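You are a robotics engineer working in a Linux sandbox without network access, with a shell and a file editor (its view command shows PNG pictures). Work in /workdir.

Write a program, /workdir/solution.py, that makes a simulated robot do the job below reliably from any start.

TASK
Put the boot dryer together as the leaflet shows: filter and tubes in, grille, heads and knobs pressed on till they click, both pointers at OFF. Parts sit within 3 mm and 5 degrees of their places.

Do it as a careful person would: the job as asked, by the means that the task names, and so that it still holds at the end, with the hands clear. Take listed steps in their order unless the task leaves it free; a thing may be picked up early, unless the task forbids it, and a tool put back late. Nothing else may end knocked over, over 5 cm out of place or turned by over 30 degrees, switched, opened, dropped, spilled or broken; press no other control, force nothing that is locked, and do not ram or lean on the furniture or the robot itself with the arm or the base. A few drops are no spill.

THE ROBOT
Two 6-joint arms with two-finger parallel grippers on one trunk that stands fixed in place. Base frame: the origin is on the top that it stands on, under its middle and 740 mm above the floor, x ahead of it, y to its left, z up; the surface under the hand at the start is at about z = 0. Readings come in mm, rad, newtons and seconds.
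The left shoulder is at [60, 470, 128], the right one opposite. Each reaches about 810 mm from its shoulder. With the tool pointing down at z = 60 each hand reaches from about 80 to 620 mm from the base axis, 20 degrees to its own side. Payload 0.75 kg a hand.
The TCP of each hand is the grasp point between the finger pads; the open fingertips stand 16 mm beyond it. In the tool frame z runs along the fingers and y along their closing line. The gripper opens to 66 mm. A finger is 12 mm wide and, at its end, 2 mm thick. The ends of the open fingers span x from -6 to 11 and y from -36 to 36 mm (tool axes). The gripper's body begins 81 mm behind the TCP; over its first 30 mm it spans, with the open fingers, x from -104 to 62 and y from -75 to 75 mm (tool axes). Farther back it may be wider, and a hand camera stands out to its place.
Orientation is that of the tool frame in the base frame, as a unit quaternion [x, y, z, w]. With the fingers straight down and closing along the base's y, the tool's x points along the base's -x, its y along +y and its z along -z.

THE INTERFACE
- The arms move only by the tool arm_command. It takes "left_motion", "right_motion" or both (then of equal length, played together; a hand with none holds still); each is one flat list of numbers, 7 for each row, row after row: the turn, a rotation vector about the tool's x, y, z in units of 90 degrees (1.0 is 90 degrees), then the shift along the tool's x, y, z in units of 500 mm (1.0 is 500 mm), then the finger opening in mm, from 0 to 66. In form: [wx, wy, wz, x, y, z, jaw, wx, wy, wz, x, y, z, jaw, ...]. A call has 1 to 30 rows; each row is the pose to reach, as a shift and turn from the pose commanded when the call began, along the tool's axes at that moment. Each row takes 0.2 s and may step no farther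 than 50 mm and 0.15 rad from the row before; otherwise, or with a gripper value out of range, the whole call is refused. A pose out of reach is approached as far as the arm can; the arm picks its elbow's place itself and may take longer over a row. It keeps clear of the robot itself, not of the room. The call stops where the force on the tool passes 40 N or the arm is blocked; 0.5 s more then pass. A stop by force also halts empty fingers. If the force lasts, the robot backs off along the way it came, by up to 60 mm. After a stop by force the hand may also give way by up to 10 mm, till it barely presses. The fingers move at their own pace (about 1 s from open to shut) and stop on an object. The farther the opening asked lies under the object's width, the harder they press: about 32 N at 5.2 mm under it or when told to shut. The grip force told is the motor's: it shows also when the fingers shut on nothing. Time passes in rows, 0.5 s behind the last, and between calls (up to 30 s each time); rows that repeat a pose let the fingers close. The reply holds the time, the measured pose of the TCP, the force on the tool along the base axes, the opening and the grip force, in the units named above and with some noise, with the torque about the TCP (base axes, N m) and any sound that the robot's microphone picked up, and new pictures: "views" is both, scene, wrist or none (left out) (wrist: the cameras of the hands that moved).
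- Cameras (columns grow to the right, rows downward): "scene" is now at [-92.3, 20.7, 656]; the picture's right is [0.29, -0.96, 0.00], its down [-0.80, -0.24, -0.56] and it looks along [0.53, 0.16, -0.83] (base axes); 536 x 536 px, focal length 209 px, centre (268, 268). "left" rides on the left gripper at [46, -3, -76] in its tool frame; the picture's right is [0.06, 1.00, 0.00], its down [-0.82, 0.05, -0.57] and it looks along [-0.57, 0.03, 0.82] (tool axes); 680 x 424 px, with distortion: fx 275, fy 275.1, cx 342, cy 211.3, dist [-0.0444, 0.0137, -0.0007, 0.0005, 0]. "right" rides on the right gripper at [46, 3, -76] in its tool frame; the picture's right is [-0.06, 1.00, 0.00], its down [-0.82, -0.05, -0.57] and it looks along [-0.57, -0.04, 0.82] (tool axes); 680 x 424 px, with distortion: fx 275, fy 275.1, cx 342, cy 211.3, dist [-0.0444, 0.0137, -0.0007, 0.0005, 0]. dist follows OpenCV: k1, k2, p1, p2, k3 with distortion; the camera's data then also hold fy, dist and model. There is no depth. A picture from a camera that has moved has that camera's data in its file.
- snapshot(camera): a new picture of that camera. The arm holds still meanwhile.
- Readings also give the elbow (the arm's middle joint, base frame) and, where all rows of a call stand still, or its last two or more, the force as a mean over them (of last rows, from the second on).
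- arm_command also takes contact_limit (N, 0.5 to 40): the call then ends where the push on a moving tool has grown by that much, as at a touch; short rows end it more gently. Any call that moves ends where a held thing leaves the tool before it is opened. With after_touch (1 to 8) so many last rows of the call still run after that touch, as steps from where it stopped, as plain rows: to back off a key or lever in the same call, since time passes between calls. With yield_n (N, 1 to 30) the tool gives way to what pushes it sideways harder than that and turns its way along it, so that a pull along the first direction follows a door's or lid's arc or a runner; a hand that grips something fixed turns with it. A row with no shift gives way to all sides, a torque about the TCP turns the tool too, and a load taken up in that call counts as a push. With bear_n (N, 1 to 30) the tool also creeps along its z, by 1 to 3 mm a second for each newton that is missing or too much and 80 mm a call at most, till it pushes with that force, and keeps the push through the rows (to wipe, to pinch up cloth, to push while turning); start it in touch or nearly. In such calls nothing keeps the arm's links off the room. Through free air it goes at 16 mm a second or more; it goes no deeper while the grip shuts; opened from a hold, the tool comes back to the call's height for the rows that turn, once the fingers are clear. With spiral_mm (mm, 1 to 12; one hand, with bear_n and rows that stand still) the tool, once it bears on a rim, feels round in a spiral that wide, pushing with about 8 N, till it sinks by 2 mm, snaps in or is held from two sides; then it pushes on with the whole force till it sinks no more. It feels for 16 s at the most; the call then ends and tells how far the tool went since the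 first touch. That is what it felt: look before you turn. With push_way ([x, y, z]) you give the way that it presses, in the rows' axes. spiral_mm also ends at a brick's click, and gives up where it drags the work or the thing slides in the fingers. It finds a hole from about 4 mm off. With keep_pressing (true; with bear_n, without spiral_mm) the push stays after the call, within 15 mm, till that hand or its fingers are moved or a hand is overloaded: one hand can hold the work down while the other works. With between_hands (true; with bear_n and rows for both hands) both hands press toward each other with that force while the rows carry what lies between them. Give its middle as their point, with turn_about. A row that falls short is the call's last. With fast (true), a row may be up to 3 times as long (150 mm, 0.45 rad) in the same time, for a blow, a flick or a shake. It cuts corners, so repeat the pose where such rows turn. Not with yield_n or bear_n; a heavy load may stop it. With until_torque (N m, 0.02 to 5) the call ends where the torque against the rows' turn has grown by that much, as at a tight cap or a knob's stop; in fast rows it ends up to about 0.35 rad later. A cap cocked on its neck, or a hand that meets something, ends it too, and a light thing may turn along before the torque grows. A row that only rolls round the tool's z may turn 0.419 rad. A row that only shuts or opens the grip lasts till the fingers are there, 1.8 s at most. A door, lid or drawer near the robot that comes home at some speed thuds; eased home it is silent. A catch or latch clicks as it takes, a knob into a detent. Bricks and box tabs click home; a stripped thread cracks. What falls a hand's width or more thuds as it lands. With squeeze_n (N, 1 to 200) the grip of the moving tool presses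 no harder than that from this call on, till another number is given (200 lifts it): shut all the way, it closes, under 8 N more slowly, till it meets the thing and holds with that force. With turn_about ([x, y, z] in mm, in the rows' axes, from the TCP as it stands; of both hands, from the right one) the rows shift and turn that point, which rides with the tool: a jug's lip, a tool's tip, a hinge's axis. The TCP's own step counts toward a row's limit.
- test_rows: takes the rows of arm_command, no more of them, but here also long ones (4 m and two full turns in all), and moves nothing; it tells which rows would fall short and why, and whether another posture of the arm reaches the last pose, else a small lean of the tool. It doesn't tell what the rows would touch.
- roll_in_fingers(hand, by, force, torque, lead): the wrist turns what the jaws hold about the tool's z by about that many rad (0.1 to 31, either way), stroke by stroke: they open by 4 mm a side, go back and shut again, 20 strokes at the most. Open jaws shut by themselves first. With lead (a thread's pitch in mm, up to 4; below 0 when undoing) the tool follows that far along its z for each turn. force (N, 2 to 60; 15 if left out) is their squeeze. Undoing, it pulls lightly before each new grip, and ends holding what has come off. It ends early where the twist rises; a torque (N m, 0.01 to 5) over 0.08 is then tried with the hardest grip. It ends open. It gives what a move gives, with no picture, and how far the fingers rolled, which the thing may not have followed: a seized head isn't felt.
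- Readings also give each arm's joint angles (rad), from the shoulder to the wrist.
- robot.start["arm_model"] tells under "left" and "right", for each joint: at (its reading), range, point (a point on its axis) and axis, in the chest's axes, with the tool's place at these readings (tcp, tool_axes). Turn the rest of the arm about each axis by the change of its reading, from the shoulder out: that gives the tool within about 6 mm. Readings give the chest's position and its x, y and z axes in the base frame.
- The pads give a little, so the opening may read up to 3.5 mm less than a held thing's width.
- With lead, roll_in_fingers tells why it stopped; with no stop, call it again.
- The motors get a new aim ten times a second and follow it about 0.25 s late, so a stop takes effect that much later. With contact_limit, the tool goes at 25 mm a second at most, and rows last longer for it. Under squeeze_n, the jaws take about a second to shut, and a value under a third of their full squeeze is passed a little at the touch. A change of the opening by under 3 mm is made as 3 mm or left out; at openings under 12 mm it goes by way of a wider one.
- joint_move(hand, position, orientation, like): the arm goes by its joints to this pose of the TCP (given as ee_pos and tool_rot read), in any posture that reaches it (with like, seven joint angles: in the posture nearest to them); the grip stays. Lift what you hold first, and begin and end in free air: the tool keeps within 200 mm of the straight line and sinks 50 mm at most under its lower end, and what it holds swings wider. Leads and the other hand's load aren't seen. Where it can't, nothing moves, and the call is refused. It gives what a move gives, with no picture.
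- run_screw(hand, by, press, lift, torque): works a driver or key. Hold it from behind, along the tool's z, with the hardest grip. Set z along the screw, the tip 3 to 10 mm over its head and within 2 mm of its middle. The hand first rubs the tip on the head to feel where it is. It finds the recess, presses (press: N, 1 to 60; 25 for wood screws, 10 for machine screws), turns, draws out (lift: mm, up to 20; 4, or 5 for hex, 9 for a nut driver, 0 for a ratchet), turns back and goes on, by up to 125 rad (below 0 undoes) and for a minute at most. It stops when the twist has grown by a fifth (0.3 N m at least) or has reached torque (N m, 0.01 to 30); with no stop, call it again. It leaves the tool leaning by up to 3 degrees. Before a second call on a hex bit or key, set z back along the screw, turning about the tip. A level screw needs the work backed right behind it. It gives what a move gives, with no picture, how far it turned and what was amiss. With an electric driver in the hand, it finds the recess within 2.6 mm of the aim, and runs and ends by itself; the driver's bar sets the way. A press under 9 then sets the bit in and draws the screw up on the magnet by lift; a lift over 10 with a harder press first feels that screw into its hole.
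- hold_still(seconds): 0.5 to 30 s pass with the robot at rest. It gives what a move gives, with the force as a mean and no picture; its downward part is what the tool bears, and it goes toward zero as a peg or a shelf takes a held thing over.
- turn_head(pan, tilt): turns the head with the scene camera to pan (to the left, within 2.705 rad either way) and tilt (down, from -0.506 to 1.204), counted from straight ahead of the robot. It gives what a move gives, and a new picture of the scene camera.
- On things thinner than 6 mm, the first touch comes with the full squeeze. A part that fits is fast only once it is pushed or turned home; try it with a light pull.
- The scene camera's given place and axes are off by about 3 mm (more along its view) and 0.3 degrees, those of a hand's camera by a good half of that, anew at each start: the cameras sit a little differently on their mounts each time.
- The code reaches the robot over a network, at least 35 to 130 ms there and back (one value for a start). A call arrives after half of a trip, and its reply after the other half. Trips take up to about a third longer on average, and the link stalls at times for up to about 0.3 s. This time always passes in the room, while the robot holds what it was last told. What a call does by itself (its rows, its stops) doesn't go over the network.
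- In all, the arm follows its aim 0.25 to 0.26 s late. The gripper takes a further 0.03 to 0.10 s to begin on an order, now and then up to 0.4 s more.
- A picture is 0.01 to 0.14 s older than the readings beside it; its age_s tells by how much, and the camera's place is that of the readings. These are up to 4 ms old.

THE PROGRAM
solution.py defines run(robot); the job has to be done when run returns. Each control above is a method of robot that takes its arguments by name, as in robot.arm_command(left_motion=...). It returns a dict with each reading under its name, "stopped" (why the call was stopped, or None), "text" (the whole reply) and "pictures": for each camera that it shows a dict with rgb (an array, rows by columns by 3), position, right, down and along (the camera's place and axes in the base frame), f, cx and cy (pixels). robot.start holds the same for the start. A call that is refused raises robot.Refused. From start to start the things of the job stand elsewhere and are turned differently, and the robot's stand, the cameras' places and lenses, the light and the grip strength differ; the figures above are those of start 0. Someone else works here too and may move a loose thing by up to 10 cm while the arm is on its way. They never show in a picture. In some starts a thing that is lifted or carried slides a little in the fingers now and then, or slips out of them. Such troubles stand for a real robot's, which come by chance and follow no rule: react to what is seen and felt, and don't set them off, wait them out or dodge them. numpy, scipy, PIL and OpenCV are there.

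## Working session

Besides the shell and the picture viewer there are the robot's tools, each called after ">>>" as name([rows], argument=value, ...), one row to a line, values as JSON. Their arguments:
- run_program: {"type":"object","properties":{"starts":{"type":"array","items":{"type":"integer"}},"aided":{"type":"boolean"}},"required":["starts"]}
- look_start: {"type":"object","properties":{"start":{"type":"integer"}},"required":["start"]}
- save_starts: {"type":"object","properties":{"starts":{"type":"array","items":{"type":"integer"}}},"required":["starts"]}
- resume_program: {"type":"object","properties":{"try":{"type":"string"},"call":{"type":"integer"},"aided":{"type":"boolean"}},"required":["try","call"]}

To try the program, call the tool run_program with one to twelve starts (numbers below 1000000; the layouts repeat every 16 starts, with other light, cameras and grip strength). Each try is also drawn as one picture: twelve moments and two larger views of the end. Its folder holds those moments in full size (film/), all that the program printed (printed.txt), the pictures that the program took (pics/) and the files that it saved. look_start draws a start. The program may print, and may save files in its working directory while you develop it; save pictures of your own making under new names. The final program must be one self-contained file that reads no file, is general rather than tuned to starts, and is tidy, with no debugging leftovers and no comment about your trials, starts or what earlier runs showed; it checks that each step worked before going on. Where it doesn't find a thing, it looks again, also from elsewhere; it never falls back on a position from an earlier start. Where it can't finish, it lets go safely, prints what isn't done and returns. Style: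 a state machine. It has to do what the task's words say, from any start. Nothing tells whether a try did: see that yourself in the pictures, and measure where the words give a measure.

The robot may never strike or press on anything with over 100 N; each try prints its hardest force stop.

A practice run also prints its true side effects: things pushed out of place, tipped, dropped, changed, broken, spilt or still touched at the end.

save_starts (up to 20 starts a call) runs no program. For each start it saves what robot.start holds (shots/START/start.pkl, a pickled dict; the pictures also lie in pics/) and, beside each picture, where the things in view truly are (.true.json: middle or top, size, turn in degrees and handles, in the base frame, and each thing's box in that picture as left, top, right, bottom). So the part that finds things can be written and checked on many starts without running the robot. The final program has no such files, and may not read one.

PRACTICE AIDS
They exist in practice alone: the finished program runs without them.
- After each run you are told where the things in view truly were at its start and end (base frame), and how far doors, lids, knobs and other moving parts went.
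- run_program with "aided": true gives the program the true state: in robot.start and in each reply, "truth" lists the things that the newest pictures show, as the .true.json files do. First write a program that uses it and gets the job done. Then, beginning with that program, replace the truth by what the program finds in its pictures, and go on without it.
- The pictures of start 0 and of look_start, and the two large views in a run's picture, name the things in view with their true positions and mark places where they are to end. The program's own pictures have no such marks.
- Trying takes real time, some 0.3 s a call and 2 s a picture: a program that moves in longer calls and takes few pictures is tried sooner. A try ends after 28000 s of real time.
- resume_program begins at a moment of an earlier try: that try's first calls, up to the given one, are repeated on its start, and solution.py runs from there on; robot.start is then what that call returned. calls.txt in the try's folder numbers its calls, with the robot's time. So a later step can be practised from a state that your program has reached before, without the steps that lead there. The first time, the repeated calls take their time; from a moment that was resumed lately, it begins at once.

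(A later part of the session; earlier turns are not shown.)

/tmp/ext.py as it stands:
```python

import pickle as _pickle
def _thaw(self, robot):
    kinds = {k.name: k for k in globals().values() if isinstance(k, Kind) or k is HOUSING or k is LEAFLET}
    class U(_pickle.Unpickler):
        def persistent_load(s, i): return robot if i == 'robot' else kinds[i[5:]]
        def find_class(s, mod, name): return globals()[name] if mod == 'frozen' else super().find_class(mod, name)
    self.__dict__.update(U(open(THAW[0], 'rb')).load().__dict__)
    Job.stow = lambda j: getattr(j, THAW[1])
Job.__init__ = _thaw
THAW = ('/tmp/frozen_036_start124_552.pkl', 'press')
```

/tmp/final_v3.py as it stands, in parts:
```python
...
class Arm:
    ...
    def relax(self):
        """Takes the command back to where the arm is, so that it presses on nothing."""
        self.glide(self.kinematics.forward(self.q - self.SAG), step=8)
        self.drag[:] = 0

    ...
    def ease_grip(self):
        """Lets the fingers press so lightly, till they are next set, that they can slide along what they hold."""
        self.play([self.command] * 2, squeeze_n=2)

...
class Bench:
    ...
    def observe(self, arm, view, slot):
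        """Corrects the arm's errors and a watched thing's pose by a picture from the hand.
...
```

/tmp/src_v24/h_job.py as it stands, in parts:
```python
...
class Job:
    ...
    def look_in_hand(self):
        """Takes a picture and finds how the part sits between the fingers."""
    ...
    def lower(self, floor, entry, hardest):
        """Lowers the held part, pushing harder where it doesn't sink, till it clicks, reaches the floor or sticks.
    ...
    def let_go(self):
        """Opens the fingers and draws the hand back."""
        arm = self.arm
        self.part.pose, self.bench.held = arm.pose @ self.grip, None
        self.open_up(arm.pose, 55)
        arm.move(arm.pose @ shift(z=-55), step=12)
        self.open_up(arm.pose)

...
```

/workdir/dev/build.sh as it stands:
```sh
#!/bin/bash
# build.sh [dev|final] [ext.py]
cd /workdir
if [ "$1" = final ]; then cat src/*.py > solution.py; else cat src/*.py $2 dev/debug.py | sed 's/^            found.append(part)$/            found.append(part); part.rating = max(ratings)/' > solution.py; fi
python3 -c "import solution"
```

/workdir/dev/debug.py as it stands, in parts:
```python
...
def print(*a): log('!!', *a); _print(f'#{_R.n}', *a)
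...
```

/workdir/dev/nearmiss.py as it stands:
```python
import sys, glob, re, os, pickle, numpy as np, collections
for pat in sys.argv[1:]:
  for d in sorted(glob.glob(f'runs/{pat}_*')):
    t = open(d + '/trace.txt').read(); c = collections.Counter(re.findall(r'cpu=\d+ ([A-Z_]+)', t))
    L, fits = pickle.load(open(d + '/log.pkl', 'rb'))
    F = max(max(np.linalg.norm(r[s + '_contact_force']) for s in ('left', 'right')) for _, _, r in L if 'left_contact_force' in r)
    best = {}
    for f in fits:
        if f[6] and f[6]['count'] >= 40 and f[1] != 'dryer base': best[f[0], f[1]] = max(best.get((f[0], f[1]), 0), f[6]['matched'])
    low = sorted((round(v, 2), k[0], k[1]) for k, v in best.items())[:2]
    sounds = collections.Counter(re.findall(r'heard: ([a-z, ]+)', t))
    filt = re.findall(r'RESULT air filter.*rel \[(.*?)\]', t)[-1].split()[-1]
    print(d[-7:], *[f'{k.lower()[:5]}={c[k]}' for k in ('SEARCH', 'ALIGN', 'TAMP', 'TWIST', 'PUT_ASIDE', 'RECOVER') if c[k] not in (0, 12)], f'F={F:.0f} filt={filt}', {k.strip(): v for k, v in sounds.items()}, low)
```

>>> resume_program(try="057_start492", call=581, aided=true)

```text
start 492: the program ran to its end; ended at 848 s after 1 calls; force stops 0; side effects: dry boot head0 is still touched; picture: runs/059_start492/film.png
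truly, at the start (base frame, mm): dryer base middle [403.0, 96.0, 44.0], turned -95.0 degrees; air filter middle [240.0, 314.0, 11.0], turned -125.0 degrees; boot tube middle [353.0, 488.0, 83.0], turned 89.0 degrees; boot tube middle [363.0, 372.0, 83.0], turned 179.0 degrees; glove tube middle [249.0, 434.0, 55.0], turned 59.0 degrees; glove tube middle [395.0, 303.0, 55.0], turned -60.0 degrees; filter grille middle [221.0, 23.0, 14.0], turned -174.0 degrees; heat knob middle [254.0, -57.0, 11.0], turned -79.0 degrees; timer knob middle [201.0, -166.0, 11.0], turned -8.0 degrees; boot head middle [159.0, 192.0, 25.0], turned -106.0 degrees; boot head middle [165.0, 367.0, 25.0], turned 157.0 degrees; glove head middle [291.0, -165.0, 23.0], turned -143.0 degrees; glove head middle [118.0, -1.0, 23.0], turned 138.0 degrees; leaflet middle [626.0, 99.0, 133.0], turned -91.0 degrees
truly, at the end (base frame, mm): dryer base middle [403.0, 96.0, 44.0], turned -95.0 degrees; boot tube middle [443.0, 33.0, 149.0], turned 44.0 degrees; boot tube middle [453.0, 152.0, 149.0], turned 154.0 degrees; glove tube middle [398.0, -27.0, 121.0], turned -86.0 degrees; glove tube middle [419.0, 219.0, 121.0], turned 170.0 degrees; filter grille middle [367.0, 99.0, 80.0], turned -148.0 degrees; heat knob middle [363.0, 168.0, 77.0], turned -93.0 degrees; timer knob middle [352.0, 32.0, 77.0], turned -95.0 degrees; boot head middle [453.0, 152.0, 240.0], turned 70.0 degrees; boot head middle [165.0, 367.0, 25.0], turned 157.0 degrees; glove head middle [398.0, -28.0, 183.0], turned -106.0 degrees; glove head middle [419.0, 219.0, 184.0], turned -173.0 degrees; leaflet middle [626.0, 99.0, 133.0], turned -91.0 degrees
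2, 22.8]
left_moment: [-0.05, 0.08, 0.02]
left_finger_gap: 52.1
left_gripper_force: 32.9
left_joint angles: [0.712, 0.3, 0.0, 1.15, -0.084, 1.382, 0.162]
left_elbow: [170.1, 375.0, 396.9]
right_ee_pos: [302.0, -522.4, 354.2]
right_tool_rot: [-0.016, 1.0, 0.011, 0.02]
right_contact_force: [0.2, 0.3, 0.0]
right_moment: [-0.01, 0.0, -0.04]
right_finger_gap: 65.8
right_gripper_force: 0.0
right_joint angles: [-0.237, -0.305, 0.0, 1.457, 0.031, 1.957, -0.258]
right_elbow: [28.0, -462.0, 431.8]
left joints allow a turn about the tool's z of: [3.142, -2.793]
chest position: [0.2, -0.2, 127.9]
chest axes: [[1.0, 0.0, 0.0003], [0.0, 1.0, 0.0001], [-0.0003, -0.0001, 1.0]]
head pan, tilt: [0.283, 1.082]
taken
boot tube [443.0, 33.0, 149.0] 44.0 0
boot tube [453.0, 152.0, 149.0] 154.0 0
boot head [453.0, 152.0, 240.0] 70.0 0
boot head [165.0, 367.0, 25.0] 157.0 0
```

```bash
cd /workdir && cat > solution.py <<'E'
def run(robot):
    print([l for l in robot.start["text"].split("\n") if not l.startswith(("right", "chest", "head pan", "left_j", "left j", "left_el"))])
    r = robot.snapshot(camera="left")
    print([(o["centre"], o["tilt"]) for o in r.get("truth", []) if "boot head" in o["name"]])
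E
```

```text
(no output)
```

>>> resume_program(try="057_start492", call=571, aided=true)

```text
start 492: the program ran to its end; ended at 838 s after 1 calls; force stops 0; side effects: dry boot head0 is still touched; picture: runs/060_start492/film.png
truly, at the start (base frame, mm): dryer base middle [403.0, 96.0, 44.0], turned -95.0 degrees; air filter middle [240.0, 314.0, 11.0], turned -125.0 degrees; boot tube middle [353.0, 488.0, 83.0], turned 89.0 degrees; boot tube middle [363.0, 372.0, 83.0], turned 179.0 degrees; glove tube middle [249.0, 434.0, 55.0], turned 59.0 degrees; glove tube middle [395.0, 303.0, 55.0], turned -60.0 degrees; filter grille middle [221.0, 23.0, 14.0], turned -174.0 degrees; heat knob middle [254.0, -57.0, 11.0], turned -79.0 degrees; timer knob middle [201.0, -166.0, 11.0], turned -8.0 degrees; boot head middle [159.0, 192.0, 25.0], turned -106.0 degrees; boot head middle [165.0, 367.0, 25.0], turned 157.0 degrees; glove head middle [291.0, -165.0, 23.0], turned -143.0 degrees; glove head middle [118.0, -1.0, 23.0], turned 138.0 degrees; leaflet middle [626.0, 99.0, 133.0], turned -91.0 degrees
truly, at the end (base frame, mm): dryer base middle [403.0, 96.0, 44.0], turned -95.0 degrees; boot tube middle [443.0, 33.0, 149.0], turned 44.0 degrees; boot tube middle [453.0, 152.0, 149.0], turned 156.0 degrees; glove tube middle [398.0, -27.0, 121.0], turned -86.0 degrees; glove tube middle [419.0, 219.0, 121.0], turned 170.0 degrees; filter grille middle [367.0, 99.0, 80.0], turned -148.0 degrees; heat knob middle [363.0, 168.0, 77.0], turned -93.0 degrees; timer knob middle [352.0, 32.0, 77.0], turned -95.0 degrees; boot head middle [450.0, 154.0, 246.0], turned 72.0 degrees; boot head middle [165.0, 367.0, 25.0],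 turned 157.0 degrees; glove head middle [398.0, -28.0, 183.0], turned -106.0 degrees; glove head middle [419.0, 219.0, 184.0], turned -173.0 degrees; leaflet middle [626.0, 99.0, 133.0], turned -91.0 degrees
['clock: 838.2', 'left_ee_pos: [452.0, 153.9, 253.6]', 'left_tool_rot: [0.279, 0.944, -0.031, 0.171]', 'left_contact_force: [4.0, -2.4, 11.9]', 'left_moment: [0.07, 0.06, 0.01]', 'left_finger_gap: 52.1', 'left_gripper_force: 32.7']
[([450.0, 154.0, 246.0], 9), ([165.0, 367.0, 25.0], 0)]
```

>>> resume_program(try="057_start492", call=576, aided=true)

```text
start 492: the program ran to its end; ended at 843 s after 1 calls; force stops 0; side effects: dry boot head0 is still touched; picture: runs/061_start492/film.png
truly, at the start (base frame, mm): dryer base middle [403.0, 96.0, 44.0], turned -95.0 degrees; air filter middle [240.0, 314.0, 11.0], turned -125.0 degrees; boot tube middle [353.0, 488.0, 83.0], turned 89.0 degrees; boot tube middle [363.0, 372.0, 83.0], turned 179.0 degrees; glove tube middle [249.0, 434.0, 55.0], turned 59.0 degrees; glove tube middle [395.0, 303.0, 55.0], turned -60.0 degrees; filter grille middle [221.0, 23.0, 14.0], turned -174.0 degrees; heat knob middle [254.0, -57.0, 11.0], turned -79.0 degrees; timer knob middle [201.0, -166.0, 11.0], turned -8.0 degrees; boot head middle [159.0, 192.0, 25.0], turned -106.0 degrees; boot head middle [165.0, 367.0, 25.0], turned 157.0 degrees; glove head middle [291.0, -165.0, 23.0], turned -143.0 degrees; glove head middle [118.0, -1.0, 23.0], turned 138.0 degrees; leaflet middle [626.0, 99.0, 133.0], turned -91.0 degrees
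truly, at the end (base frame, mm): dryer base middle [403.0, 96.0, 44.0], turned -95.0 degrees; boot tube middle [443.0, 33.0, 149.0], turned 44.0 degrees; boot tube middle [453.0, 152.0, 149.0], turned 155.0 degrees; glove tube middle [398.0, -27.0, 121.0], turned -86.0 degrees; glove tube middle [419.0, 219.0, 121.0], turned 170.0 degrees; filter grille middle [367.0, 99.0, 80.0], turned -148.0 degrees; heat knob middle [363.0, 168.0, 77.0], turned -93.0 degrees; timer knob middle [352.0, 32.0, 77.0], turned -95.0 degrees; boot head middle [449.0, 154.0, 246.0], turned 71.0 degrees; boot head middle [165.0, 367.0, 25.0], turned 157.0 degrees; glove head middle [398.0, -28.0, 183.0], turned -106.0 degrees; glove head middle [419.0, 219.0, 184.0], turned -173.0 degrees; leaflet middle [626.0, 99.0, 133.0], turned -91.0 degrees
['clock: 843.3', 'left_ee_pos: [450.9, 154.1, 250.5]', 'left_tool_rot: [0.272, 0.947, -0.03, 0.165]', 'left_contact_force: [-1.5, 2.2, 20.3]', 'left_moment: [-0.23, -0.03, 0.07]', 'left_finger_gap: 52.1', 'left_gripper_force: 32.1']
[([449.0, 154.0, 246.0], 9), ([165.0, 367.0, 25.0], 0)]
```

>>> resume_program(try="057_start492", call=579, aided=true)

```text
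start 492: the program ran to its end; ended at 846 s after 1 calls; force stops 0; side effects: dry boot head0 is still touched; dry boot head0 does not stay where it was left; picture: runs/062_start492/film.png
truly, at the start (base frame, mm): dryer base middle [403.0, 96.0, 44.0], turned -95.0 degrees; air filter middle [240.0, 314.0, 11.0], turned -125.0 degrees; boot tube middle [353.0, 488.0, 83.0], turned 89.0 degrees; boot tube middle [363.0, 372.0, 83.0], turned 179.0 degrees; glove tube middle [249.0, 434.0, 55.0], turned 59.0 degrees; glove tube middle [395.0, 303.0, 55.0], turned -60.0 degrees; filter grille middle [221.0, 23.0, 14.0], turned -174.0 degrees; heat knob middle [254.0, -57.0, 11.0], turned -79.0 degrees; timer knob middle [201.0, -166.0, 11.0], turned -8.0 degrees; boot head middle [159.0, 192.0, 25.0], turned -106.0 degrees; boot head middle [165.0, 367.0, 25.0], turned 157.0 degrees; glove head middle [291.0, -165.0, 23.0], turned -143.0 degrees; glove head middle [118.0, -1.0, 23.0], turned 138.0 degrees; leaflet middle [626.0, 99.0, 133.0], turned -91.0 degrees
truly, at the end (base frame, mm): dryer base middle [403.0, 96.0, 44.0], turned -95.0 degrees; boot tube middle [443.0, 33.0, 149.0], turned 44.0 degrees; boot tube middle [453.0, 152.0, 149.0], turned 154.0 degrees; glove tube middle [398.0, -27.0, 121.0], turned -86.0 degrees; glove tube middle [419.0, 219.0, 121.0], turned 170.0 degrees; filter grille middle [367.0, 99.0, 80.0], turned -148.0 degrees; heat knob middle [363.0, 168.0, 77.0], turned -93.0 degrees; timer knob middle [352.0, 32.0, 77.0], turned -95.0 degrees; boot head middle [450.0, 154.0, 246.0], turned 71.0 degrees; boot head middle [165.0, 367.0, 25.0], turned 157.0 degrees; glove head middle [398.0, -28.0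, 183.0], turned -106.0 degrees; glove head middle [419.0, 219.0, 184.0], turned -173.0 degrees; leaflet middle [626.0, 99.0, 133.0], turned -91.0 degrees
['clock: 846.3', 'left_ee_pos: [451.6, 153.7, 250.1]', 'left_tool_rot: [0.271, 0.948, -0.03, 0.165]', 'left_contact_force: [-3.9, 5.0, 25.1]', 'left_moment: [-0.18, -0.06, 0.0]', 'left_finger_gap: 52.1', 'left_gripper_force: 32.0']
[([450.0, 154.0, 246.0], 9), ([165.0, 367.0, 25.0], 0)]
```

>>> resume_program(try="057_start492", call=581, aided=true)

```text
start 492: the program ran to its end; ended at 848 s after 1 calls; force stops 0; side effects: dry boot head0 is still touched; picture: runs/063_start492/film.png
truly, at the start (base frame, mm): dryer base middle [403.0, 96.0, 44.0], turned -95.0 degrees; air filter middle [240.0, 314.0, 11.0], turned -125.0 degrees; boot tube middle [353.0, 488.0, 83.0], turned 89.0 degrees; boot tube middle [363.0, 372.0, 83.0], turned 179.0 degrees; glove tube middle [249.0, 434.0, 55.0], turned 59.0 degrees; glove tube middle [395.0, 303.0, 55.0], turned -60.0 degrees; filter grille middle [221.0, 23.0, 14.0], turned -174.0 degrees; heat knob middle [254.0, -57.0, 11.0], turned -79.0 degrees; timer knob middle [201.0, -166.0, 11.0], turned -8.0 degrees; boot head middle [159.0, 192.0, 25.0], turned -106.0 degrees; boot head middle [165.0, 367.0, 25.0], turned 157.0 degrees; glove head middle [291.0, -165.0, 23.0], turned -143.0 degrees; glove head middle [118.0, -1.0, 23.0], turned 138.0 degrees; leaflet middle [626.0, 99.0, 133.0], turned -91.0 degrees
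truly, at the end (base frame, mm): dryer base middle [403.0, 96.0, 44.0], turned -95.0 degrees; boot tube middle [443.0, 33.0, 149.0], turned 44.0 degrees; boot tube middle [453.0, 152.0, 149.0], turned 154.0 degrees; glove tube middle [398.0, -27.0, 121.0], turned -86.0 degrees; glove tube middle [419.0, 219.0, 121.0], turned 170.0 degrees; filter grille middle [367.0, 99.0, 80.0], turned -148.0 degrees; heat knob middle [363.0, 168.0, 77.0], turned -93.0 degrees; timer knob middle [352.0, 32.0, 77.0], turned -95.0 degrees; boot head middle [453.0, 152.0, 240.0], turned 70.0 degrees; boot head middle [165.0, 367.0, 25.0], turned 157.0 degrees; glove head middle [398.0, -28.0, 183.0], turned -106.0 degrees; glove head middle [419.0, 219.0, 184.0], turned -173.0 degrees; leaflet middle [626.0, 99.0, 133.0], turned -91.0 degrees
['clock: 848.3', 'left_ee_pos: [452.6, 153.3, 243.3]', 'left_tool_rot: [0.269, 0.95, -0.027, 0.157]', 'left_contact_force: [0.7, 1.2, 22.8]', 'left_moment: [-0.05, 0.08, 0.02]', 'left_finger_gap: 52.1', 'left_gripper_force: 32.9']
[([453.0, 152.0, 240.0], 0), ([165.0, 367.0, 25.0], 0)]
```

>>> resume_program(try="057_start492", call=580, aided=true)

```text
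start 492: the program ran to its end; ended at 847 s after 1 calls; force stops 0; side effects: dry boot head0 is still touched; picture: runs/064_start492/film.png
truly, at the start (base frame, mm): dryer base middle [403.0, 96.0, 44.0], turned -95.0 degrees; air filter middle [240.0, 314.0, 11.0], turned -125.0 degrees; boot tube middle [353.0, 488.0, 83.0], turned 89.0 degrees; boot tube middle [363.0, 372.0, 83.0], turned 179.0 degrees; glove tube middle [249.0, 434.0, 55.0], turned 59.0 degrees; glove tube middle [395.0, 303.0, 55.0], turned -60.0 degrees; filter grille middle [221.0, 23.0, 14.0], turned -174.0 degrees; heat knob middle [254.0, -57.0, 11.0], turned -79.0 degrees; timer knob middle [201.0, -166.0, 11.0], turned -8.0 degrees; boot head middle [159.0, 192.0, 25.0], turned -106.0 degrees; boot head middle [165.0, 367.0, 25.0], turned 157.0 degrees; glove head middle [291.0, -165.0, 23.0], turned -143.0 degrees; glove head middle [118.0, -1.0, 23.0], turned 138.0 degrees; leaflet middle [626.0, 99.0, 133.0], turned -91.0 degrees
truly, at the end (base frame, mm): dryer base middle [403.0, 96.0, 44.0], turned -95.0 degrees; boot tube middle [443.0, 33.0, 149.0], turned 44.0 degrees; boot tube middle [453.0, 152.0, 149.0], turned 154.0 degrees; glove tube middle [398.0, -27.0, 121.0], turned -86.0 degrees; glove tube middle [419.0, 219.0, 121.0], turned 170.0 degrees; filter grille middle [367.0, 99.0, 80.0], turned -148.0 degrees; heat knob middle [363.0, 168.0, 77.0], turned -93.0 degrees; timer knob middle [352.0, 32.0, 77.0], turned -95.0 degrees; boot head middle [450.0, 153.0, 246.0], turned 71.0 degrees; boot head middle [165.0, 367.0, 25.0], turned 157.0 degrees; glove head middle [398.0, -28.0, 183.0], turned -106.0 degrees; glove head middle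 [419.0, 219.0, 184.0], turned -173.0 degrees; leaflet middle [626.0, 99.0, 133.0], turned -91.0 degrees
['clock: 847.3', 'left_ee_pos: [451.8, 153.7, 248.7]', 'left_tool_rot: [0.268, 0.949, -0.03, 0.162]', 'left_contact_force: [-4.6, 5.8, 25.9]', 'left_moment: [-0.08, -0.16, 0.16]', 'left_finger_gap: 52.1', 'left_gripper_force: 32.2']
[([450.0, 153.0, 246.0], 8), ([165.0, 367.0, 25.0], 0)]
```

>>> resume_program(try="057_start492", call=582, aided=true)

```text
start 492: the program ran to its end; ended at 850 s after 1 calls; force stops 0; side effects: dry boot head0 is still touched; picture: runs/065_start492/film.png
truly, at the start (base frame, mm): dryer base middle [403.0, 96.0, 44.0], turned -95.0 degrees; air filter middle [240.0, 314.0, 11.0], turned -125.0 degrees; boot tube middle [353.0, 488.0, 83.0], turned 89.0 degrees; boot tube middle [363.0, 372.0, 83.0], turned 179.0 degrees; glove tube middle [249.0, 434.0, 55.0], turned 59.0 degrees; glove tube middle [395.0, 303.0, 55.0], turned -60.0 degrees; filter grille middle [221.0, 23.0, 14.0], turned -174.0 degrees; heat knob middle [254.0, -57.0, 11.0], turned -79.0 degrees; timer knob middle [201.0, -166.0, 11.0], turned -8.0 degrees; boot head middle [159.0, 192.0, 25.0], turned -106.0 degrees; boot head middle [165.0, 367.0, 25.0], turned 157.0 degrees; glove head middle [291.0, -165.0, 23.0], turned -143.0 degrees; glove head middle [118.0, -1.0, 23.0], turned 138.0 degrees; leaflet middle [626.0, 99.0, 133.0], turned -91.0 degrees
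truly, at the end (base frame, mm): dryer base middle [403.0, 96.0, 44.0], turned -95.0 degrees; boot tube middle [443.0, 33.0, 149.0], turned 44.0 degrees; boot tube middle [453.0, 152.0, 150.0], turned 154.0 degrees; glove tube middle [398.0, -27.0, 121.0], turned -86.0 degrees; glove tube middle [419.0, 219.0, 121.0], turned 170.0 degrees; filter grille middle [367.0, 99.0, 80.0], turned -148.0 degrees; heat knob middle [363.0, 168.0, 77.0], turned -93.0 degrees; timer knob middle [352.0, 32.0, 77.0], turned -95.0 degrees; boot head middle [452.0, 152.0, 241.0], turned 70.0 degrees; boot head middle [165.0, 367.0, 25.0], turned 157.0 degrees; glove head middle [398.0, -28.0, 183.0], turned -106.0 degrees; glove head middle [419.0, 219.0, 184.0], turned -173.0 degrees; leaflet middle [626.0, 99.0, 133.0], turned -91.0 degrees
['clock: 850.3', 'left_ee_pos: [453.1, 152.2, 239.5]', 'left_tool_rot: [0.271, 0.95, -0.022, 0.155]', 'left_contact_force: [-2.1, 2.4, -4.5]', 'left_moment: [-0.02, -0.01, -0.01]', 'left_finger_gap: 52.1', 'left_gripper_force: 31.4', 'heard: snap']
[([452.0, 152.0, 241.0], 0), ([165.0, 367.0, 25.0], 0)]
```

```bash
cd /workdir && python3 - <<'E'
import sys; sys.path.insert(0,'dev'); from sub import sub
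sub('h_', """        It gives the height at which the part ends. On the rim of the entry, the push stays light. A tube leans
        with whatever pushes it, so over one the hand steers against its own drift.
""", """        It takes the push off again and gives the height that was reached. On the rim of the entry, the push stays
        light. A tube leans with whatever pushes it, so over one the hand steers against its own drift.
""")
sub('h_', """max(0.0, force - (before - height))
        return height
""", """max(0.0, force - (before - height))
        arm.relax()
        return height
""")
sub('h_', """                break
            arm.relax()
            self.bench.observe(arm, self.look_in_hand(), self.host_slot)
""", """                break
            self.bench.observe(arm, self.look_in_hand(), self.host_slot)
""")
sub('h_', """        arm.relax()
        arm.ease_grip()
""", """        arm.ease_grip()
""")
sub('h_', """        \"\"\"Takes the push off the part and lets go of it.\"\"\"
        self.arm.relax()
        self.let_go()
""", """        \"\"\"Lets go of the part where it sits.\"\"\"
        self.let_go()
""")
sub('h_', """            self.look_in_hand()
        return self.release
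""", """            self.look_in_hand()
        arm.relax()
        return self.release
""")
sub('h_', """else 16)
        arm.relax()
""", """else 16)
""")
sub('h_', """        self.lower(-3.5, np.inf, 5)
        arm.relax()
""", """        self.lower(-3.5, np.inf, 5)
""")
sub('h_', """                self.lower(-3.5, np.inf, 5)
                self.arm.relax()
""", """                self.lower(-3.5, np.inf, 5)
""")
E
diff /tmp/src_v24/h_job.py src/h_job.py; python3 dev/lint.py; cp /tmp/final_v3.py solution.py
```

```text
192,193c192,193
<         It gives the height at which the part ends. On the rim of the entry, the push stays light. A tube leans
<         with whatever pushes it, so over one the hand steers against its own drift.
---
>         It takes the push off again and gives the height that was reached. On the rim of the entry, the push stays
>         light. A tube leans with whatever pushes it, so over one the hand steers against its own drift.
208a209
>         arm.relax()
491d491
<             arm.relax()
517d516
<         arm.relax()
532,533c531
<         """Takes the push off the part and lets go of it."""
<         self.arm.relax()
---
>         """Lets go of the part where it sits."""
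553a552
>         arm.relax()
625d623
<         arm.relax()
644d641
<         arm.relax()
689d685
<                 self.arm.relax()
unused def run
['    print([(o["centre"], o["tilt"]) for o in r.get("truth", []) if "boot head" in o["name"]])']
```

```bash
cd /workdir && dev/build.sh final && python3 dev/lint.py; dev/build.sh dev && rm -rf /tmp/src_v25 && cp -r src /tmp/src_v25
```

```text
[]
```

>>> run_program(starts=[493,494,495,496,497,498,499,500,501,502,503,504])

```text
start 493: the program ran to its end; ended at 949 s after 665 calls; force stops 0; side effects: none; picture: runs/066_start493/film.png
truly, at the start (base frame, mm): dryer base middle [431.0, 14.0, 44.0], turned -89.0 degrees; air filter middle [199.0, 273.0, 11.0], turned -50.0 degrees; boot tube middle [429.0, 462.0, 83.0], turned -173.0 degrees; boot tube middle [422.0, 335.0, 83.0], turned -27.0 degrees; glove tube middle [291.0, 298.0, 55.0], turned -25.0 degrees; glove tube middle [455.0, 231.0, 55.0], turned -130.0 degrees; filter grille middle [181.0, 90.0, 14.0], turned -15.0 degrees; heat knob middle [216.0, -137.0, 11.0], turned 64.0 degrees; timer knob middle [285.0, -102.0, 11.0], turned -114.0 degrees; boot head middle [283.0, 102.0, 25.0], turned 77.0 degrees; boot head middle [221.0, 374.0, 25.0], turned -83.0 degrees; glove head middle [227.0, -246.0, 23.0], turned -126.0 degrees; glove head middle [285.0, -19.0, 23.0], turned -126.0 degrees; leaflet middle [664.0, -4.0, 133.0], turned -90.0 degrees
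truly, at the end (base frame, mm): dryer base middle [431.0, 14.0, 44.0], turned -89.0 degrees; air filter middle [395.0, 14.0, 77.0], turned -114.0 degrees; boot tube middle [478.0, -44.0, 149.0], turned 86.0 degrees; boot tube middle [475.0, 76.0, 149.0], turned -45.0 degrees; glove tube middle [439.0, -110.0, 121.0], turned -144.0 degrees; glove tube middle [434.0, 138.0, 121.0], turned 118.0 degrees; filter grille middle [395.0, 14.0, 80.0], turned -31.0 degrees; heat knob middle [384.0, 81.0, 77.0], turned -86.0 degrees; timer knob middle [387.0, -55.0, 77.0], turned -89.0 degrees; boot head middle [478.0, -45.0, 240.0], turned 72.0 degrees; boot head middle [475.0, 75.0, 240.0], turned 165.0 degrees; glove head middle [439.0, -109.0, 183.0], turned -95.0 degrees; glove head middle [434.0, 138.0, 183.0], turned -142.0 degrees
#665 The boot dryer is put together.
calls 665 cpu 66

start 494: the program ran to its end; ended at 846 s after 573 calls; force stops 0; side effects: none; picture: runs/066_start494/film.png
truly, at the start (base frame, mm): dryer base middle [400.0, 113.0, 44.0], turned -91.0 degrees; air filter middle [146.0, 269.0, 11.0], turned -97.0 degrees; boot tube middle [339.0, 413.0, 83.0], turned 56.0 degrees; boot tube middle [449.0, 338.0, 83.0], turned 1.0 degrees; glove tube middle [271.0, 383.0, 55.0], turned 73.0 degrees; glove tube middle [227.0, 198.0, 55.0], turned 58.0 degrees; filter grille middle [256.0, 80.0, 14.0], turned 88.0 degrees; heat knob middle [98.0, -40.0, 11.0], turned 77.0 degrees; timer knob middle [165.0, -117.0, 11.0], turned -167.0 degrees; boot head middle [78.0, 184.0, 25.0], turned -8.0 degrees; boot head middle [35.0, 273.0, 25.0], turned -93.0 degrees; glove head middle [214.0, -53.0, 23.0], turned 14.0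 degrees; glove head middle [124.0, 84.0, 23.0], turned -157.0 degrees
truly, at the end (base frame, mm): dryer base middle [400.0, 113.0, 44.0], turned -91.0 degrees; air filter middle [364.0, 113.0, 77.0], turned 172.0 degrees; boot tube middle [443.0, 52.0, 149.0], turned 36.0 degrees; boot tube middle [446.0, 172.0, 149.0], turned -17.0 degrees; glove tube middle [408.0, 237.0, 121.0], turned 3.0 degrees; glove tube middle [403.0, -11.0, 121.0], turned 69.0 degrees; filter grille middle [364.0, 114.0, 80.0], turned 46.0 degrees; heat knob middle [355.0, 182.0, 77.0], turned -92.0 degrees; timer knob middle [353.0, 46.0, 77.0], turned -91.0 degrees; boot head middle [443.0, 52.0, 240.0], turned 129.0 degrees; boot head middle [446.0, 172.0, 240.0], turned 80.0 degrees; glove head middle [407.0, 237.0, 183.0], turned 55.0 degrees; glove head middle [402.0, -11.0, 183.0], turned 150.0 degrees
#573 The boot dryer is put together.
calls 573 cpu 59

start 495: the program ran to its end; ended at 1034 s after 639 calls; force stops 0; side effects: none; picture: runs/066_start495/film.png
truly, at the start (base frame, mm): dryer base middle [412.0, 18.0, 44.0], turned -90.0 degrees; air filter middle [317.0, 239.0, 11.0], turned -54.0 degrees; boot tube middle [469.0, 414.0, 83.0], turned -72.0 degrees; boot tube middle [470.0, 285.0, 83.0], turned 84.0 degrees; glove tube middle [310.0, 327.0, 55.0], turned 49.0 degrees; glove tube middle [408.0, 250.0, 55.0], turned -84.0 degrees; filter grille middle [261.0, 33.0, 14.0], turned -78.0 degrees; heat knob middle [122.0, 28.0, 11.0], turned 43.0 degrees; timer knob middle [187.0, -72.0, 11.0], turned 17.0 degrees; boot head middle [201.0, 144.0, 25.0], turned -74.0 degrees; boot head middle [73.0, 276.0, 25.0], turned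 -114.0 degrees; glove head middle [79.0, -169.0, 23.0], turned 164.0 degrees; glove head middle [263.0, -63.0, 23.0], turned -139.0 degrees; leaflet middle [652.0, 142.0, 133.0], turned -87.0 degrees
truly, at the end (base frame, mm): dryer base middle [412.0, 17.0, 44.0], turned -90.0 degrees; air filter middle [375.0, 18.0, 77.0], turned 166.0 degrees; boot tube middle [457.0, -43.0, 149.0], turned 7.0 degrees; boot tube middle [457.0, 77.0, 149.0], turned 65.0 degrees; glove tube middle [417.0, -106.0, 121.0], turned -79.0 degrees; glove tube middle [417.0, 142.0, 121.0], turned -119.0 degrees; filter grille middle [376.0, 18.0, 80.0], turned -85.0 degrees; heat knob middle [366.0, 86.0, 77.0], turned -90.0 degrees; timer knob middle [366.0, -50.0, 77.0], turned -90.0 degrees; boot head middle [457.0, -43.0, 240.0], turned -80.0 degrees; boot head middle [457.0, 77.0, 240.0], turned 35.0 degrees; glove head middle [417.0, -106.0, 183.0], turned 121.0 degrees; glove head middle [417.0, 142.0, 183.0], turned -144.0 degrees
#639 The boot dryer is put together.
calls 639 cpu 79

start 496: the program ran to its end; ended at 865 s after 594 calls; force stops 0; side effects: none; picture: runs/066_start496/film.png
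truly, at the start (base frame, mm): dryer base middle [438.0, 13.0, 44.0], turned -92.0 degrees; air filter middle [209.0, 228.0, 11.0], turned 125.0 degrees; boot tube middle [352.0, 393.0, 83.0], turned 51.0 degrees; boot tube middle [412.0, 269.0, 83.0], turned 98.0 degrees; glove tube middle [326.0, 319.0, 55.0], turned -92.0 degrees; glove tube middle [293.0, 238.0, 55.0], turned -90.0 degrees; filter grille middle [257.0, -7.0, 14.0], turned -120.0 degrees; heat knob middle [304.0, -85.0, 11.0], turned 12.0 degrees; timer knob middle [272.0, -186.0, 11.0], turned -135.0 degrees; boot head middle [211.0, 138.0, 25.0], turned -123.0 degrees; boot head middle [271.0, 396.0, 25.0], turned 120.0 degrees; glove head middle [86.0, -184.0, 23.0], turned 52.0 degrees; glove head middle [125.0, -52.0, 23.0], turned 101.0 degrees; leaflet middle [655.0, 50.0, 133.0], turned -92.0 degrees
truly, at the end (base frame, mm): dryer base middle [438.0, 13.0, 44.0], turned -92.0 degrees; air filter middle [402.0, 15.0, 77.0], turned 9.0 degrees; boot tube middle [485.0, 71.0, 149.0], turned 15.0 degrees; boot tube middle [480.0, -49.0, 149.0], turned -165.0 degrees; glove tube middle [448.0, 137.0, 121.0], turned -162.0 degrees; glove tube middle [438.0, -111.0, 121.0], turned 123.0 degrees; filter grille middle [402.0, 14.0, 80.0], turned -140.0 degrees; heat knob middle [395.0, 83.0, 77.0], turned -94.0 degrees; timer knob middle [389.0, -53.0, 77.0], turned -91.0 degrees; boot head middle [480.0, -49.0, 240.0], turned -143.0 degrees; boot head middle [485.0, 71.0, 240.0], turned -163.0 degrees; glove head middle [438.0, -111.0, 183.0], turned 45.0 degrees; glove head middle [448.0, 136.0, 184.0], turned 148.0 degrees
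#594 The boot dryer is put together.
calls 594 cpu 58

start 497: the program ran to its end; ended at 877 s after 570 calls; force stops 0; side effects: none; picture: runs/066_start497/film.png
truly, at the start (base frame, mm): dryer base middle [260.0, 55.0, 44.0], turned -135.0 degrees; air filter middle [266.0, 369.0, 11.0], turned -117.0 degrees; boot tube middle [366.0, 536.0, 83.0], turned 61.0 degrees; boot tube middle [461.0, 244.0, 83.0], turned 43.0 degrees; glove tube middle [417.0, 341.0, 55.0], turned 66.0 degrees; glove tube middle [365.0, 308.0, 55.0], turned -159.0 degrees; filter grille middle [114.0, 152.0, 14.0], turned -44.0 degrees; heat knob middle [-31.0, 212.0, 11.0], turned -61.0 degrees; timer knob middle [-78.0, 147.0, 11.0], turned -2.0 degrees; boot head middle [185.0, 308.0, 25.0], turned -52.0 degrees; boot head middle [246.0, 496.0, 25.0], turned -4.0 degrees; glove head middle [-59.0, -147.0, 23.0], turned 107.0 degrees; glove head middle [51.0, 252.0, 23.0], turned 26.0 degrees; leaflet middle [531.0, -461.0, 133.0], turned 45.0 degrees
truly, at the end (base frame, mm): dryer base middle [260.0, 55.0, 44.0], turned -135.0 degrees; air filter middle [235.0, 80.0, 77.0], turned -73.0 degrees; boot tube middle [335.0, 66.0, 149.0], turned -1.0 degrees; boot tube middle [250.0, -19.0, 149.0], turned -10.0 degrees; glove tube middle [177.0, -36.0, 121.0], turned 15.0 degrees; glove tube middle [352.0, 140.0, 121.0], turned 140.0 degrees; filter grille middle [235.0, 81.0, 80.0], turned -23.0 degrees; heat knob middle [276.0, 136.0, 77.0], turned -136.0 degrees; timer knob middle [180.0, 40.0, 77.0], turned -135.0 degrees; boot head middle [250.0, -19.0, 240.0], turned 159.0 degrees; boot head middle [335.0, 66.0, 240.0], turned 173.0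 degrees; glove head middle [176.0, -36.0, 183.0], turned 45.0 degrees; glove head middle [352.0, 140.0, 183.0], turned 37.0 degrees; leaflet middle [531.0, -461.0, 133.0], turned 45.0 degrees
#570 The boot dryer is put together.
calls 570 cpu 68

start 498: the program ran to its end; ended at 903 s after 599 calls; force stops 0; side effects: none; picture: runs/066_start498/film.png
truly, at the start (base frame, mm): dryer base middle [441.0, 57.0, 44.0], turned -86.0 degrees; air filter middle [182.0, 279.0, 11.0], turned 13.0 degrees; boot tube middle [374.0, 430.0, 83.0], turned -67.0 degrees; boot tube middle [498.0, 292.0, 83.0], turned -99.0 degrees; glove tube middle [363.0, 337.0, 55.0], turned -31.0 degrees; glove tube middle [412.0, 275.0, 55.0], turned -64.0 degrees; filter grille middle [123.0, 61.0, 14.0], turned 107.0 degrees; heat knob middle [287.0, -127.0, 11.0], turned 146.0 degrees; timer knob middle [143.0, -41.0, 11.0], turned 176.0 degrees; boot head middle [287.0, 102.0, 25.0], turned -26.0 degrees; boot head middle [249.0, 402.0, 25.0], turned 57.0 degrees; glove head middle [261.0, -199.0, 23.0], turned 70.0 degrees; glove head middle [246.0, 25.0, 23.0], turned 88.0 degrees; leaflet middle [670.0, 43.0, 133.0], turned -89.0 degrees
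truly, at the end (base frame, mm): dryer base middle [441.0, 57.0, 44.0], turned -86.0 degrees; boot tube middle [481.0, 121.0, 149.0], turned -95.0 degrees; boot tube middle [490.0, 0.0, 149.0], turned -20.0 degrees; glove tube middle [454.0, -66.0, 121.0], turned -151.0 degrees; glove tube middle [437.0, 181.0, 121.0], turned -72.0 degrees; filter grille middle [405.0, 55.0, 80.0], turned 141.0 degrees; heat knob middle [390.0, 122.0, 77.0], turned -87.0 degrees; timer knob middle [400.0, -14.0, 77.0], turned -86.0 degrees; boot head middle [490.0, 1.0, 240.0], turned -3.0 degrees; boot head middle [481.0, 121.0, 240.0], turned -66.0 degrees; glove head middle [454.0, -66.0, 183.0], turned -172.0 degrees; glove head middle [437.0, 181.0, 183.0], turned 130.0 degrees
#599 The boot dryer is put together.
calls 599 cpu 61

start 499: the program ran to its end; ended at 876 s after 579 calls; force stops 0; side effects: none; picture: runs/066_start499/film.png
truly, at the start (base frame, mm): dryer base middle [409.0, 42.0, 44.0], turned -90.0 degrees; air filter middle [273.0, 184.0, 11.0], turned 108.0 degrees; boot tube middle [197.0, 471.0, 83.0], turned -168.0 degrees; boot tube middle [403.0, 245.0, 83.0], turned -102.0 degrees; glove tube middle [293.0, 434.0, 55.0], turned 82.0 degrees; glove tube middle [366.0, 322.0, 55.0], turned -41.0 degrees; filter grille middle [257.0, 58.0, 14.0], turned 30.0 degrees; heat knob middle [254.0, -43.0, 11.0], turned -75.0 degrees; timer knob middle [202.0, -159.0, 11.0], turned -122.0 degrees; boot head middle [155.0, 211.0, 25.0], turned -72.0 degrees; boot head middle [254.0, 303.0, 25.0], turned -47.0 degrees; glove head middle [172.0, -240.0, 23.0], turned -52.0 degrees; glove head middle [160.0, 13.0, 23.0], turned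 -77.0 degrees; leaflet middle [641.0, 123.0, 133.0], turned -96.0 degrees
truly, at the end (base frame, mm): dryer base middle [409.0, 42.0, 44.0], turned -90.0 degrees; air filter middle [374.0, 42.0, 77.0], turned 90.0 degrees; boot tube middle [453.0, 102.0, 149.0], turned 14.0 degrees; boot tube middle [454.0, -17.0, 149.0], turned -64.0 degrees; glove tube middle [415.0, -82.0, 121.0], turned -86.0 degrees; glove tube middle [413.0, 166.0, 121.0], turned -88.0 degrees; filter grille middle [373.0, 42.0, 80.0], turned 25.0 degrees; heat knob middle [362.0, 110.0, 77.0], turned -88.0 degrees; timer knob middle [363.0, -26.0, 77.0], turned -89.0 degrees; boot head middle [454.0, -17.0, 240.0], turned -114.0 degrees; boot head middle [453.0, 102.0, 240.0], turned -161.0 degrees; glove head middle [415.0, -82.0, 183.0], turned 52.0 degrees; glove head middle [413.0, 166.0, 183.0], turned -10.0 degrees
#354 approach: the glove head isn't where it was
#579 The boot dryer is put together.
calls 579 cpu 64

start 500: the program ran to its end; ended at 925 s after 637 calls; force stops 0; side effects: none; picture: runs/066_start500/film.png
truly, at the start (base frame, mm): dryer base middle [432.0, 11.0, 44.0], turned -84.0 degrees; air filter middle [133.0, 246.0, 11.0], turned 25.0 degrees; boot tube middle [294.0, 461.0, 83.0], turned 109.0 degrees; boot tube middle [522.0, 313.0, 83.0], turned 80.0 degrees; glove tube middle [364.0, 336.0, 55.0], turned 16.0 degrees; glove tube middle [287.0, 258.0, 55.0], turned -5.0 degrees; filter grille middle [180.0, 57.0, 14.0], turned -147.0 degrees; heat knob middle [230.0, -156.0, 11.0], turned -29.0 degrees; timer knob middle [230.0, -260.0, 11.0], turned 176.0 degrees; boot head middle [279.0, 168.0, 25.0], turned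 -91.0 degrees; boot head middle [217.0, 318.0, 25.0], turned 156.0 degrees; glove head middle [49.0, -157.0, 23.0], turned -119.0 degrees; glove head middle [227.0, -31.0, 23.0], turned 169.0 degrees; leaflet middle [658.0, -47.0, 133.0], turned -89.0 degrees
truly, at the end (base frame, mm): dryer base middle [432.0, 11.0, 44.0], turned -84.0 degrees; air filter middle [396.0, 7.0, 77.0], turned -72.0 degrees; boot tube middle [483.0, -45.0, 149.0], turned 3.0 degrees; boot tube middle [471.0, 75.0, 149.0], turned 66.0 degrees; glove tube middle [425.0, 135.0, 121.0], turned -1.0 degrees; glove tube middle [449.0, -112.0, 121.0], turned 94.0 degrees; filter grille middle [396.0, 7.0, 80.0], turned -160.0 degrees; heat knob middle [379.0, 74.0, 77.0], turned -86.0 degrees; timer knob middle [393.0, -62.0, 77.0], turned -85.0 degrees; boot head middle [483.0, -45.0, 240.0], turned -93.0 degrees; boot head middle [471.0, 75.0, 240.0], turned 48.0 degrees; glove head middle [449.0, -112.0, 183.0], turned 71.0 degrees; glove head middle [425.0, 135.0, 183.0], turned -156.0 degrees
#637 The boot dryer is put together.
calls 637 cpu 63

start 501: the program ran to its end; ended at 946 s after 621 calls; force stops 0; side effects: none; picture: runs/066_start501/film.png
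truly, at the start (base frame, mm): dryer base middle [407.0, 2.0, 44.0], turned 92.0 degrees; air filter middle [194.0, 235.0, 11.0], turned -54.0 degrees; boot tube middle [217.0, 364.0, 83.0], turned 97.0 degrees; boot tube middle [406.0, 273.0, 83.0], turned 121.0 degrees; glove tube middle [259.0, 282.0, 55.0], turned 87.0 degrees; glove tube middle [223.0, 150.0, 55.0], turned 145.0 degrees; filter grille middle [241.0, 43.0, 14.0], turned 14.0 degrees; heat knob middle [167.0, -105.0, 11.0], turned -76.0 degrees; timer knob middle [234.0, -127.0, 11.0], turned -162.0 degrees; boot head middle [144.0, -26.0, 25.0], turned -56.0 degrees; boot head middle [101.0, 256.0, 25.0], turned -42.0 degrees; glove head middle [116.0, -216.0, 23.0], turned 177.0 degrees; glove head middle [235.0, -66.0, 23.0], turned 10.0 degrees; leaflet middle [622.0, -57.0, 133.0], turned -88.0 degrees
truly, at the end (base frame, mm): dryer base middle [407.0, 2.0, 44.0], turned 92.0 degrees; boot tube middle [360.0, 60.0, 149.0], turned 81.0 degrees; boot tube middle [364.0, -60.0, 149.0], turned 83.0 degrees; glove tube middle [398.0, 125.0, 121.0], turned -49.0 degrees; glove tube middle [406.0, -122.0, 121.0], turned 121.0 degrees; filter grille middle [443.0, 3.0, 80.0], turned 10.0 degrees; heat knob middle [456.0, -64.0, 77.0], turned 94.0 degrees; timer knob middle [451.0, 71.0, 77.0], turned 92.0 degrees; boot head middle [364.0, -60.0, 240.0], turned -96.0 degrees; boot head middle [360.0, 60.0, 240.0], turned 110.0 degrees; glove head middle [407.0, -122.0, 184.0], turned -178.0 degrees; glove head middle [398.0, 125.0, 183.0], turned 5.0 degrees
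#621 The boot dryer is put together.
calls 621 cpu 62

start 502: the program ran to its end; ended at 862 s after 580 calls; force stops 0; side effects: none; picture: runs/066_start502/film.png
truly, at the start (base frame, mm): dryer base middle [431.0, 46.0, 44.0], turned -90.0 degrees; air filter middle [236.0, 188.0, 11.0], turned -54.0 degrees; boot tube middle [315.0, 479.0, 83.0], turned -80.0 degrees; boot tube middle [380.0, 303.0, 83.0], turned -79.0 degrees; glove tube middle [268.0, 329.0, 55.0], turned 137.0 degrees; glove tube middle [166.0, 188.0, 55.0], turned 46.0 degrees; filter grille middle [254.0, 37.0, 14.0], turned -111.0 degrees; heat knob middle [121.0, 26.0, 11.0], turned 163.0 degrees; timer knob middle [163.0, -108.0, 11.0], turned 40.0 degrees; boot head middle [129.0, 108.0, 25.0], turned -120.0 degrees; boot head middle [157.0, 315.0, 25.0], turned -49.0 degrees; glove head middle [262.0, -178.0, 23.0], turned -118.0 degrees; glove head middle [276.0, -93.0, 23.0], turned -62.0 degrees; leaflet middle [641.0, 70.0, 133.0], turned -89.0 degrees
truly, at the end (base frame, mm): dryer base middle [431.0, 46.0, 44.0], turned -90.0 degrees; air filter middle [394.0, 46.0, 77.0], turned 60.0 degrees; boot tube middle [475.0, -15.0, 149.0], turned 170.0 degrees; boot tube middle [476.0, 106.0, 149.0], turned -99.0 degrees; glove tube middle [436.0, 170.0, 121.0], turned 139.0 degrees; glove tube middle [435.0, -78.0, 121.0], turned 9.0 degrees; filter grille middle [395.0, 46.0, 80.0], turned -93.0 degrees; heat knob middle [385.0, 114.0, 77.0], turned -93.0 degrees; timer knob middle [384.0, -22.0, 77.0], turned -91.0 degrees; boot head middle [475.0, -15.0, 240.0], turned 138.0 degrees; boot head middle [476.0, 106.0, 240.0], turned 88.0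 degrees; glove head middle [435.0, -78.0, 184.0], turned -172.0 degrees; glove head middle [436.0, 170.0, 183.0], turned -54.0 degrees
#580 The boot dryer is put together.
calls 580 cpu 60

start 503: the program ran to its end; ended at 822 s after 555 calls; force stops 0; side effects: none; picture: runs/066_start503/film.png
truly, at the start (base frame, mm): dryer base middle [253.0, 66.0, 44.0], turned -128.0 degrees; air filter middle [294.0, 334.0, 11.0], turned 39.0 degrees; boot tube middle [543.0, 462.0, 83.0], turned 177.0 degrees; boot tube middle [422.0, 223.0, 83.0], turned -154.0 degrees; glove tube middle [357.0, 264.0, 55.0], turned 74.0 degrees; glove tube middle [363.0, 371.0, 55.0], turned 85.0 degrees; filter grille middle [130.0, 242.0, 14.0], turned -138.0 degrees; heat knob middle [32.0, 93.0, 11.0], turned -176.0 degrees; timer knob middle [-25.0, 202.0, 11.0], turned 143.0 degrees; boot head middle [189.0, 297.0, 25.0], turned -124.0 degrees; boot head middle [350.0, 492.0, 25.0], turned -144.0 degrees; glove head middle [-95.0, 146.0, 23.0], turned -128.0 degrees; glove head middle [52.0, 182.0, 23.0], turned -133.0 degrees; leaflet middle [531.0, -461.0, 133.0], turned 45.0 degrees
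truly, at the end (base frame, mm): dryer base middle [252.0, 66.0, 44.0], turned -128.0 degrees; air filter middle [224.0, 88.0, 78.0], turned -29.0 degrees; boot tube middle [252.0, -8.0, 149.0], turned 108.0 degrees; boot tube middle [325.0, 86.0, 149.0], turned -166.0 degrees; glove tube middle [181.0, -35.0, 121.0], turned 42.0 degrees; glove tube middle [332.0, 162.0, 121.0], turned 58.0 degrees; filter grille middle [224.0, 88.0, 80.0], turned 154.0 degrees; heat knob middle [257.0, 148.0, 77.0], turned -127.0 degrees; timer knob middle [175.0, 41.0, 77.0], turned -127.0 degrees; boot head middle [252.0, -8.0, 240.0], turned -12.0 degrees; boot head middle [325.0, 87.0, 241.0], turned 162.0 degrees; glove head middle [181.0, -35.0, 183.0], turned -88.0 degrees; glove head middle [332.0, 161.0, 183.0], turned -93.0 degrees; leaflet middle [531.0, -461.0, 133.0], turned 45.0 degrees
#555 The boot dryer is put together.
calls 555 cpu 58

start 504: the program ran to its end; ended at 887 s after 602 calls; force stops 0; side effects: none; picture: runs/066_start504/film.png
truly, at the start (base frame, mm): dryer base middle [372.0, 100.0, 44.0], turned -82.0 degrees; air filter middle [63.0, 226.0, 11.0], turned -128.0 degrees; boot tube middle [258.0, 341.0, 20.0], turned -145.0 degrees; boot tube middle [433.0, 339.0, 83.0], turned 18.0 degrees; glove tube middle [324.0, 438.0, 16.0], turned -67.0 degrees; glove tube middle [364.0, 355.0, 55.0], turned -80.0 degrees; filter grille middle [81.0, 70.0, 14.0], turned -91.0 degrees; heat knob middle [121.0, -49.0, 11.0], turned -71.0 degrees; timer knob middle [215.0, -61.0, 11.0], turned 21.0 degrees; boot head middle [212.0, 236.0, 25.0], turned -80.0 degrees; boot head middle [215.0, 316.0, 25.0], turned -2.0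 degrees; glove head middle [215.0, -221.0, 23.0], turned -143.0 degrees; glove head middle [201.0, 136.0, 23.0], turned 172.0 degrees
truly, at the end (base frame, mm): dryer base middle [372.0, 100.0, 44.0], turned -82.0 degrees; boot tube middle [425.0, 47.0, 149.0], turned 124.0 degrees; boot tube middle [409.0, 165.0, 149.0], turned -7.0 degrees; glove tube middle [394.0, -23.0, 121.0], turned -45.0 degrees; glove tube middle [361.0, 223.0, 121.0], turned -103.0 degrees; filter grille middle [337.0, 95.0, 80.0], turned -53.0 degrees; heat knob middle [318.0, 161.0, 77.0], turned -83.0 degrees; timer knob middle [336.0, 26.0, 77.0], turned -83.0 degrees; boot head middle [425.0, 47.0, 240.0], turned -162.0 degrees; boot head middle [409.0, 165.0, 240.0], turned -123.0 degrees; glove head middle [394.0, -23.0, 183.0], turned -105.0 degrees; glove head middle [361.0, 223.0, 183.0], turned -177.0 degrees
#602 The boot dryer is put together.
calls 602 cpu 62
```

```bash
cd /workdir && python3 dev/nearmiss.py 066 2>&1 | tail -12; python3 dev/audit.py 066 2>&1 | head -6; grep -h "CHECK " runs/066*/trace.txt | awk '{print $2}' | sort | uniq -c; for r in runs/066* runs/056*; do echo $(basename $r) $(grep "RESULT .* knob" $r/trace.txt | sed 's/.*RESULT \([a-z]\).* turn \([-0-9.]*\).*/\1\2/'); done
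```

```text
tart493 align=14 tamp=1 twist=1 F=22 filt=-0. {'snap': 7} [(0.61, 340, 'glove tube'), (0.61, 346, 'glove tube')]
tart494 tamp=1 F=22 filt=-0.8 {'snap': 7} [(0.65, 238, 'glove tube'), (0.68, 233, 'glove tube')]
tart495 searc=1 align=13 tamp=1 F=25 filt=-0.5 {'snap': 7} [(0.5, 319, 'glove tube'), (0.53, 315, 'glove tube')]
tart496 tamp=1 F=23 filt=-0.7 {'snap': 7} [(0.62, 289, 'glove tube'), (0.67, 296, 'glove tube')]
tart497 searc=1 tamp=1 F=25 filt=-0.3 {'snap': 7} [(0.58, 107, 'heat knob'), (0.61, 172, 'timer knob')]
tart498 tamp=1 F=24 filt=-0.5 {'snap': 7} [(0.58, 292, 'glove tube'), (0.65, 282, 'glove tube')]
tart499 searc=1 recov=1 F=25 filt=-0.5 {'snap': 7} [(0.21, 354, 'glove head'), (0.6, 244, 'glove tube')]
tart500 align=15 tamp=1 F=22 filt=-0.4 {'snap': 7} [(0.5, 280, 'glove tube'), (0.51, 205, 'glove tube')]
tart501 tamp=1 twist=2 F=24 filt=-0.8 {'snap': 7} [(0.72, 337, 'glove tube'), (0.73, 293, 'glove tube')]
tart502 tamp=1 F=24 filt=-0.6 {'snap': 7} [(0.58, 246, 'glove tube'), (0.6, 268, 'glove tube')]
tart503 tamp=1 F=25 filt=0. {'snap': 7} [(0.75, 124, 'heat knob'), (0.76, 122, 'heat knob')]
tart504 tamp=1 put_a=1 F=20 filt=-0.9 {'snap': 7} [(0.61, 281, 'glove tube'), (0.7, 251, 'glove tube')]
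693
(21, '066_start497', 376, 'survey', 0.09)
(21, '066_start501', 608, 'survey', 0.14)
(24, '066_start493', 285, 'approach', 0.11)
(24, '066_start493', 464, 'survey', 0.44)
(25, '066_start501', 565, 'survey', 0.16)
     96 True
066_start493 h11.9 h2.2 t1.0
066_start494 h0.3 t0.1
066_start495 h0.5 t-0.4
066_start496 h-1.2 t2.3
066_start497 h-1.1 t-0.8
066_start498 h0.1 t-0.1
066_start499 h1.2 t0.3
066_start500 h-1.8 t-0.1
066_start501 h1.2 t60.5 t12.1 t-0.9
066_start502 h-2.0 t-0.5
066_start503 h-0.6 t0.0
066_start504 h-0.7 t0.1
056_start459 h-0.3 t-0.2
056_start463 h-0.2 t0.4
056_start464 h-1.2 t-0.5
056_start465 h-4.2 h-3.2 h-1.4 t-0.3
056_start466 h-0.9 t-0.1
056_start467 h0.4 t1.3
056_start468 h-2.1 t-0.3
056_start469 h-1.3 t61.7 t14.1 t-1.7
056_start470 h-0.3 t-0.7
056_start471 h1.3 t0.3
056_start472 h0.7 t0.1
056_start473 h-0.9 t0.3
```

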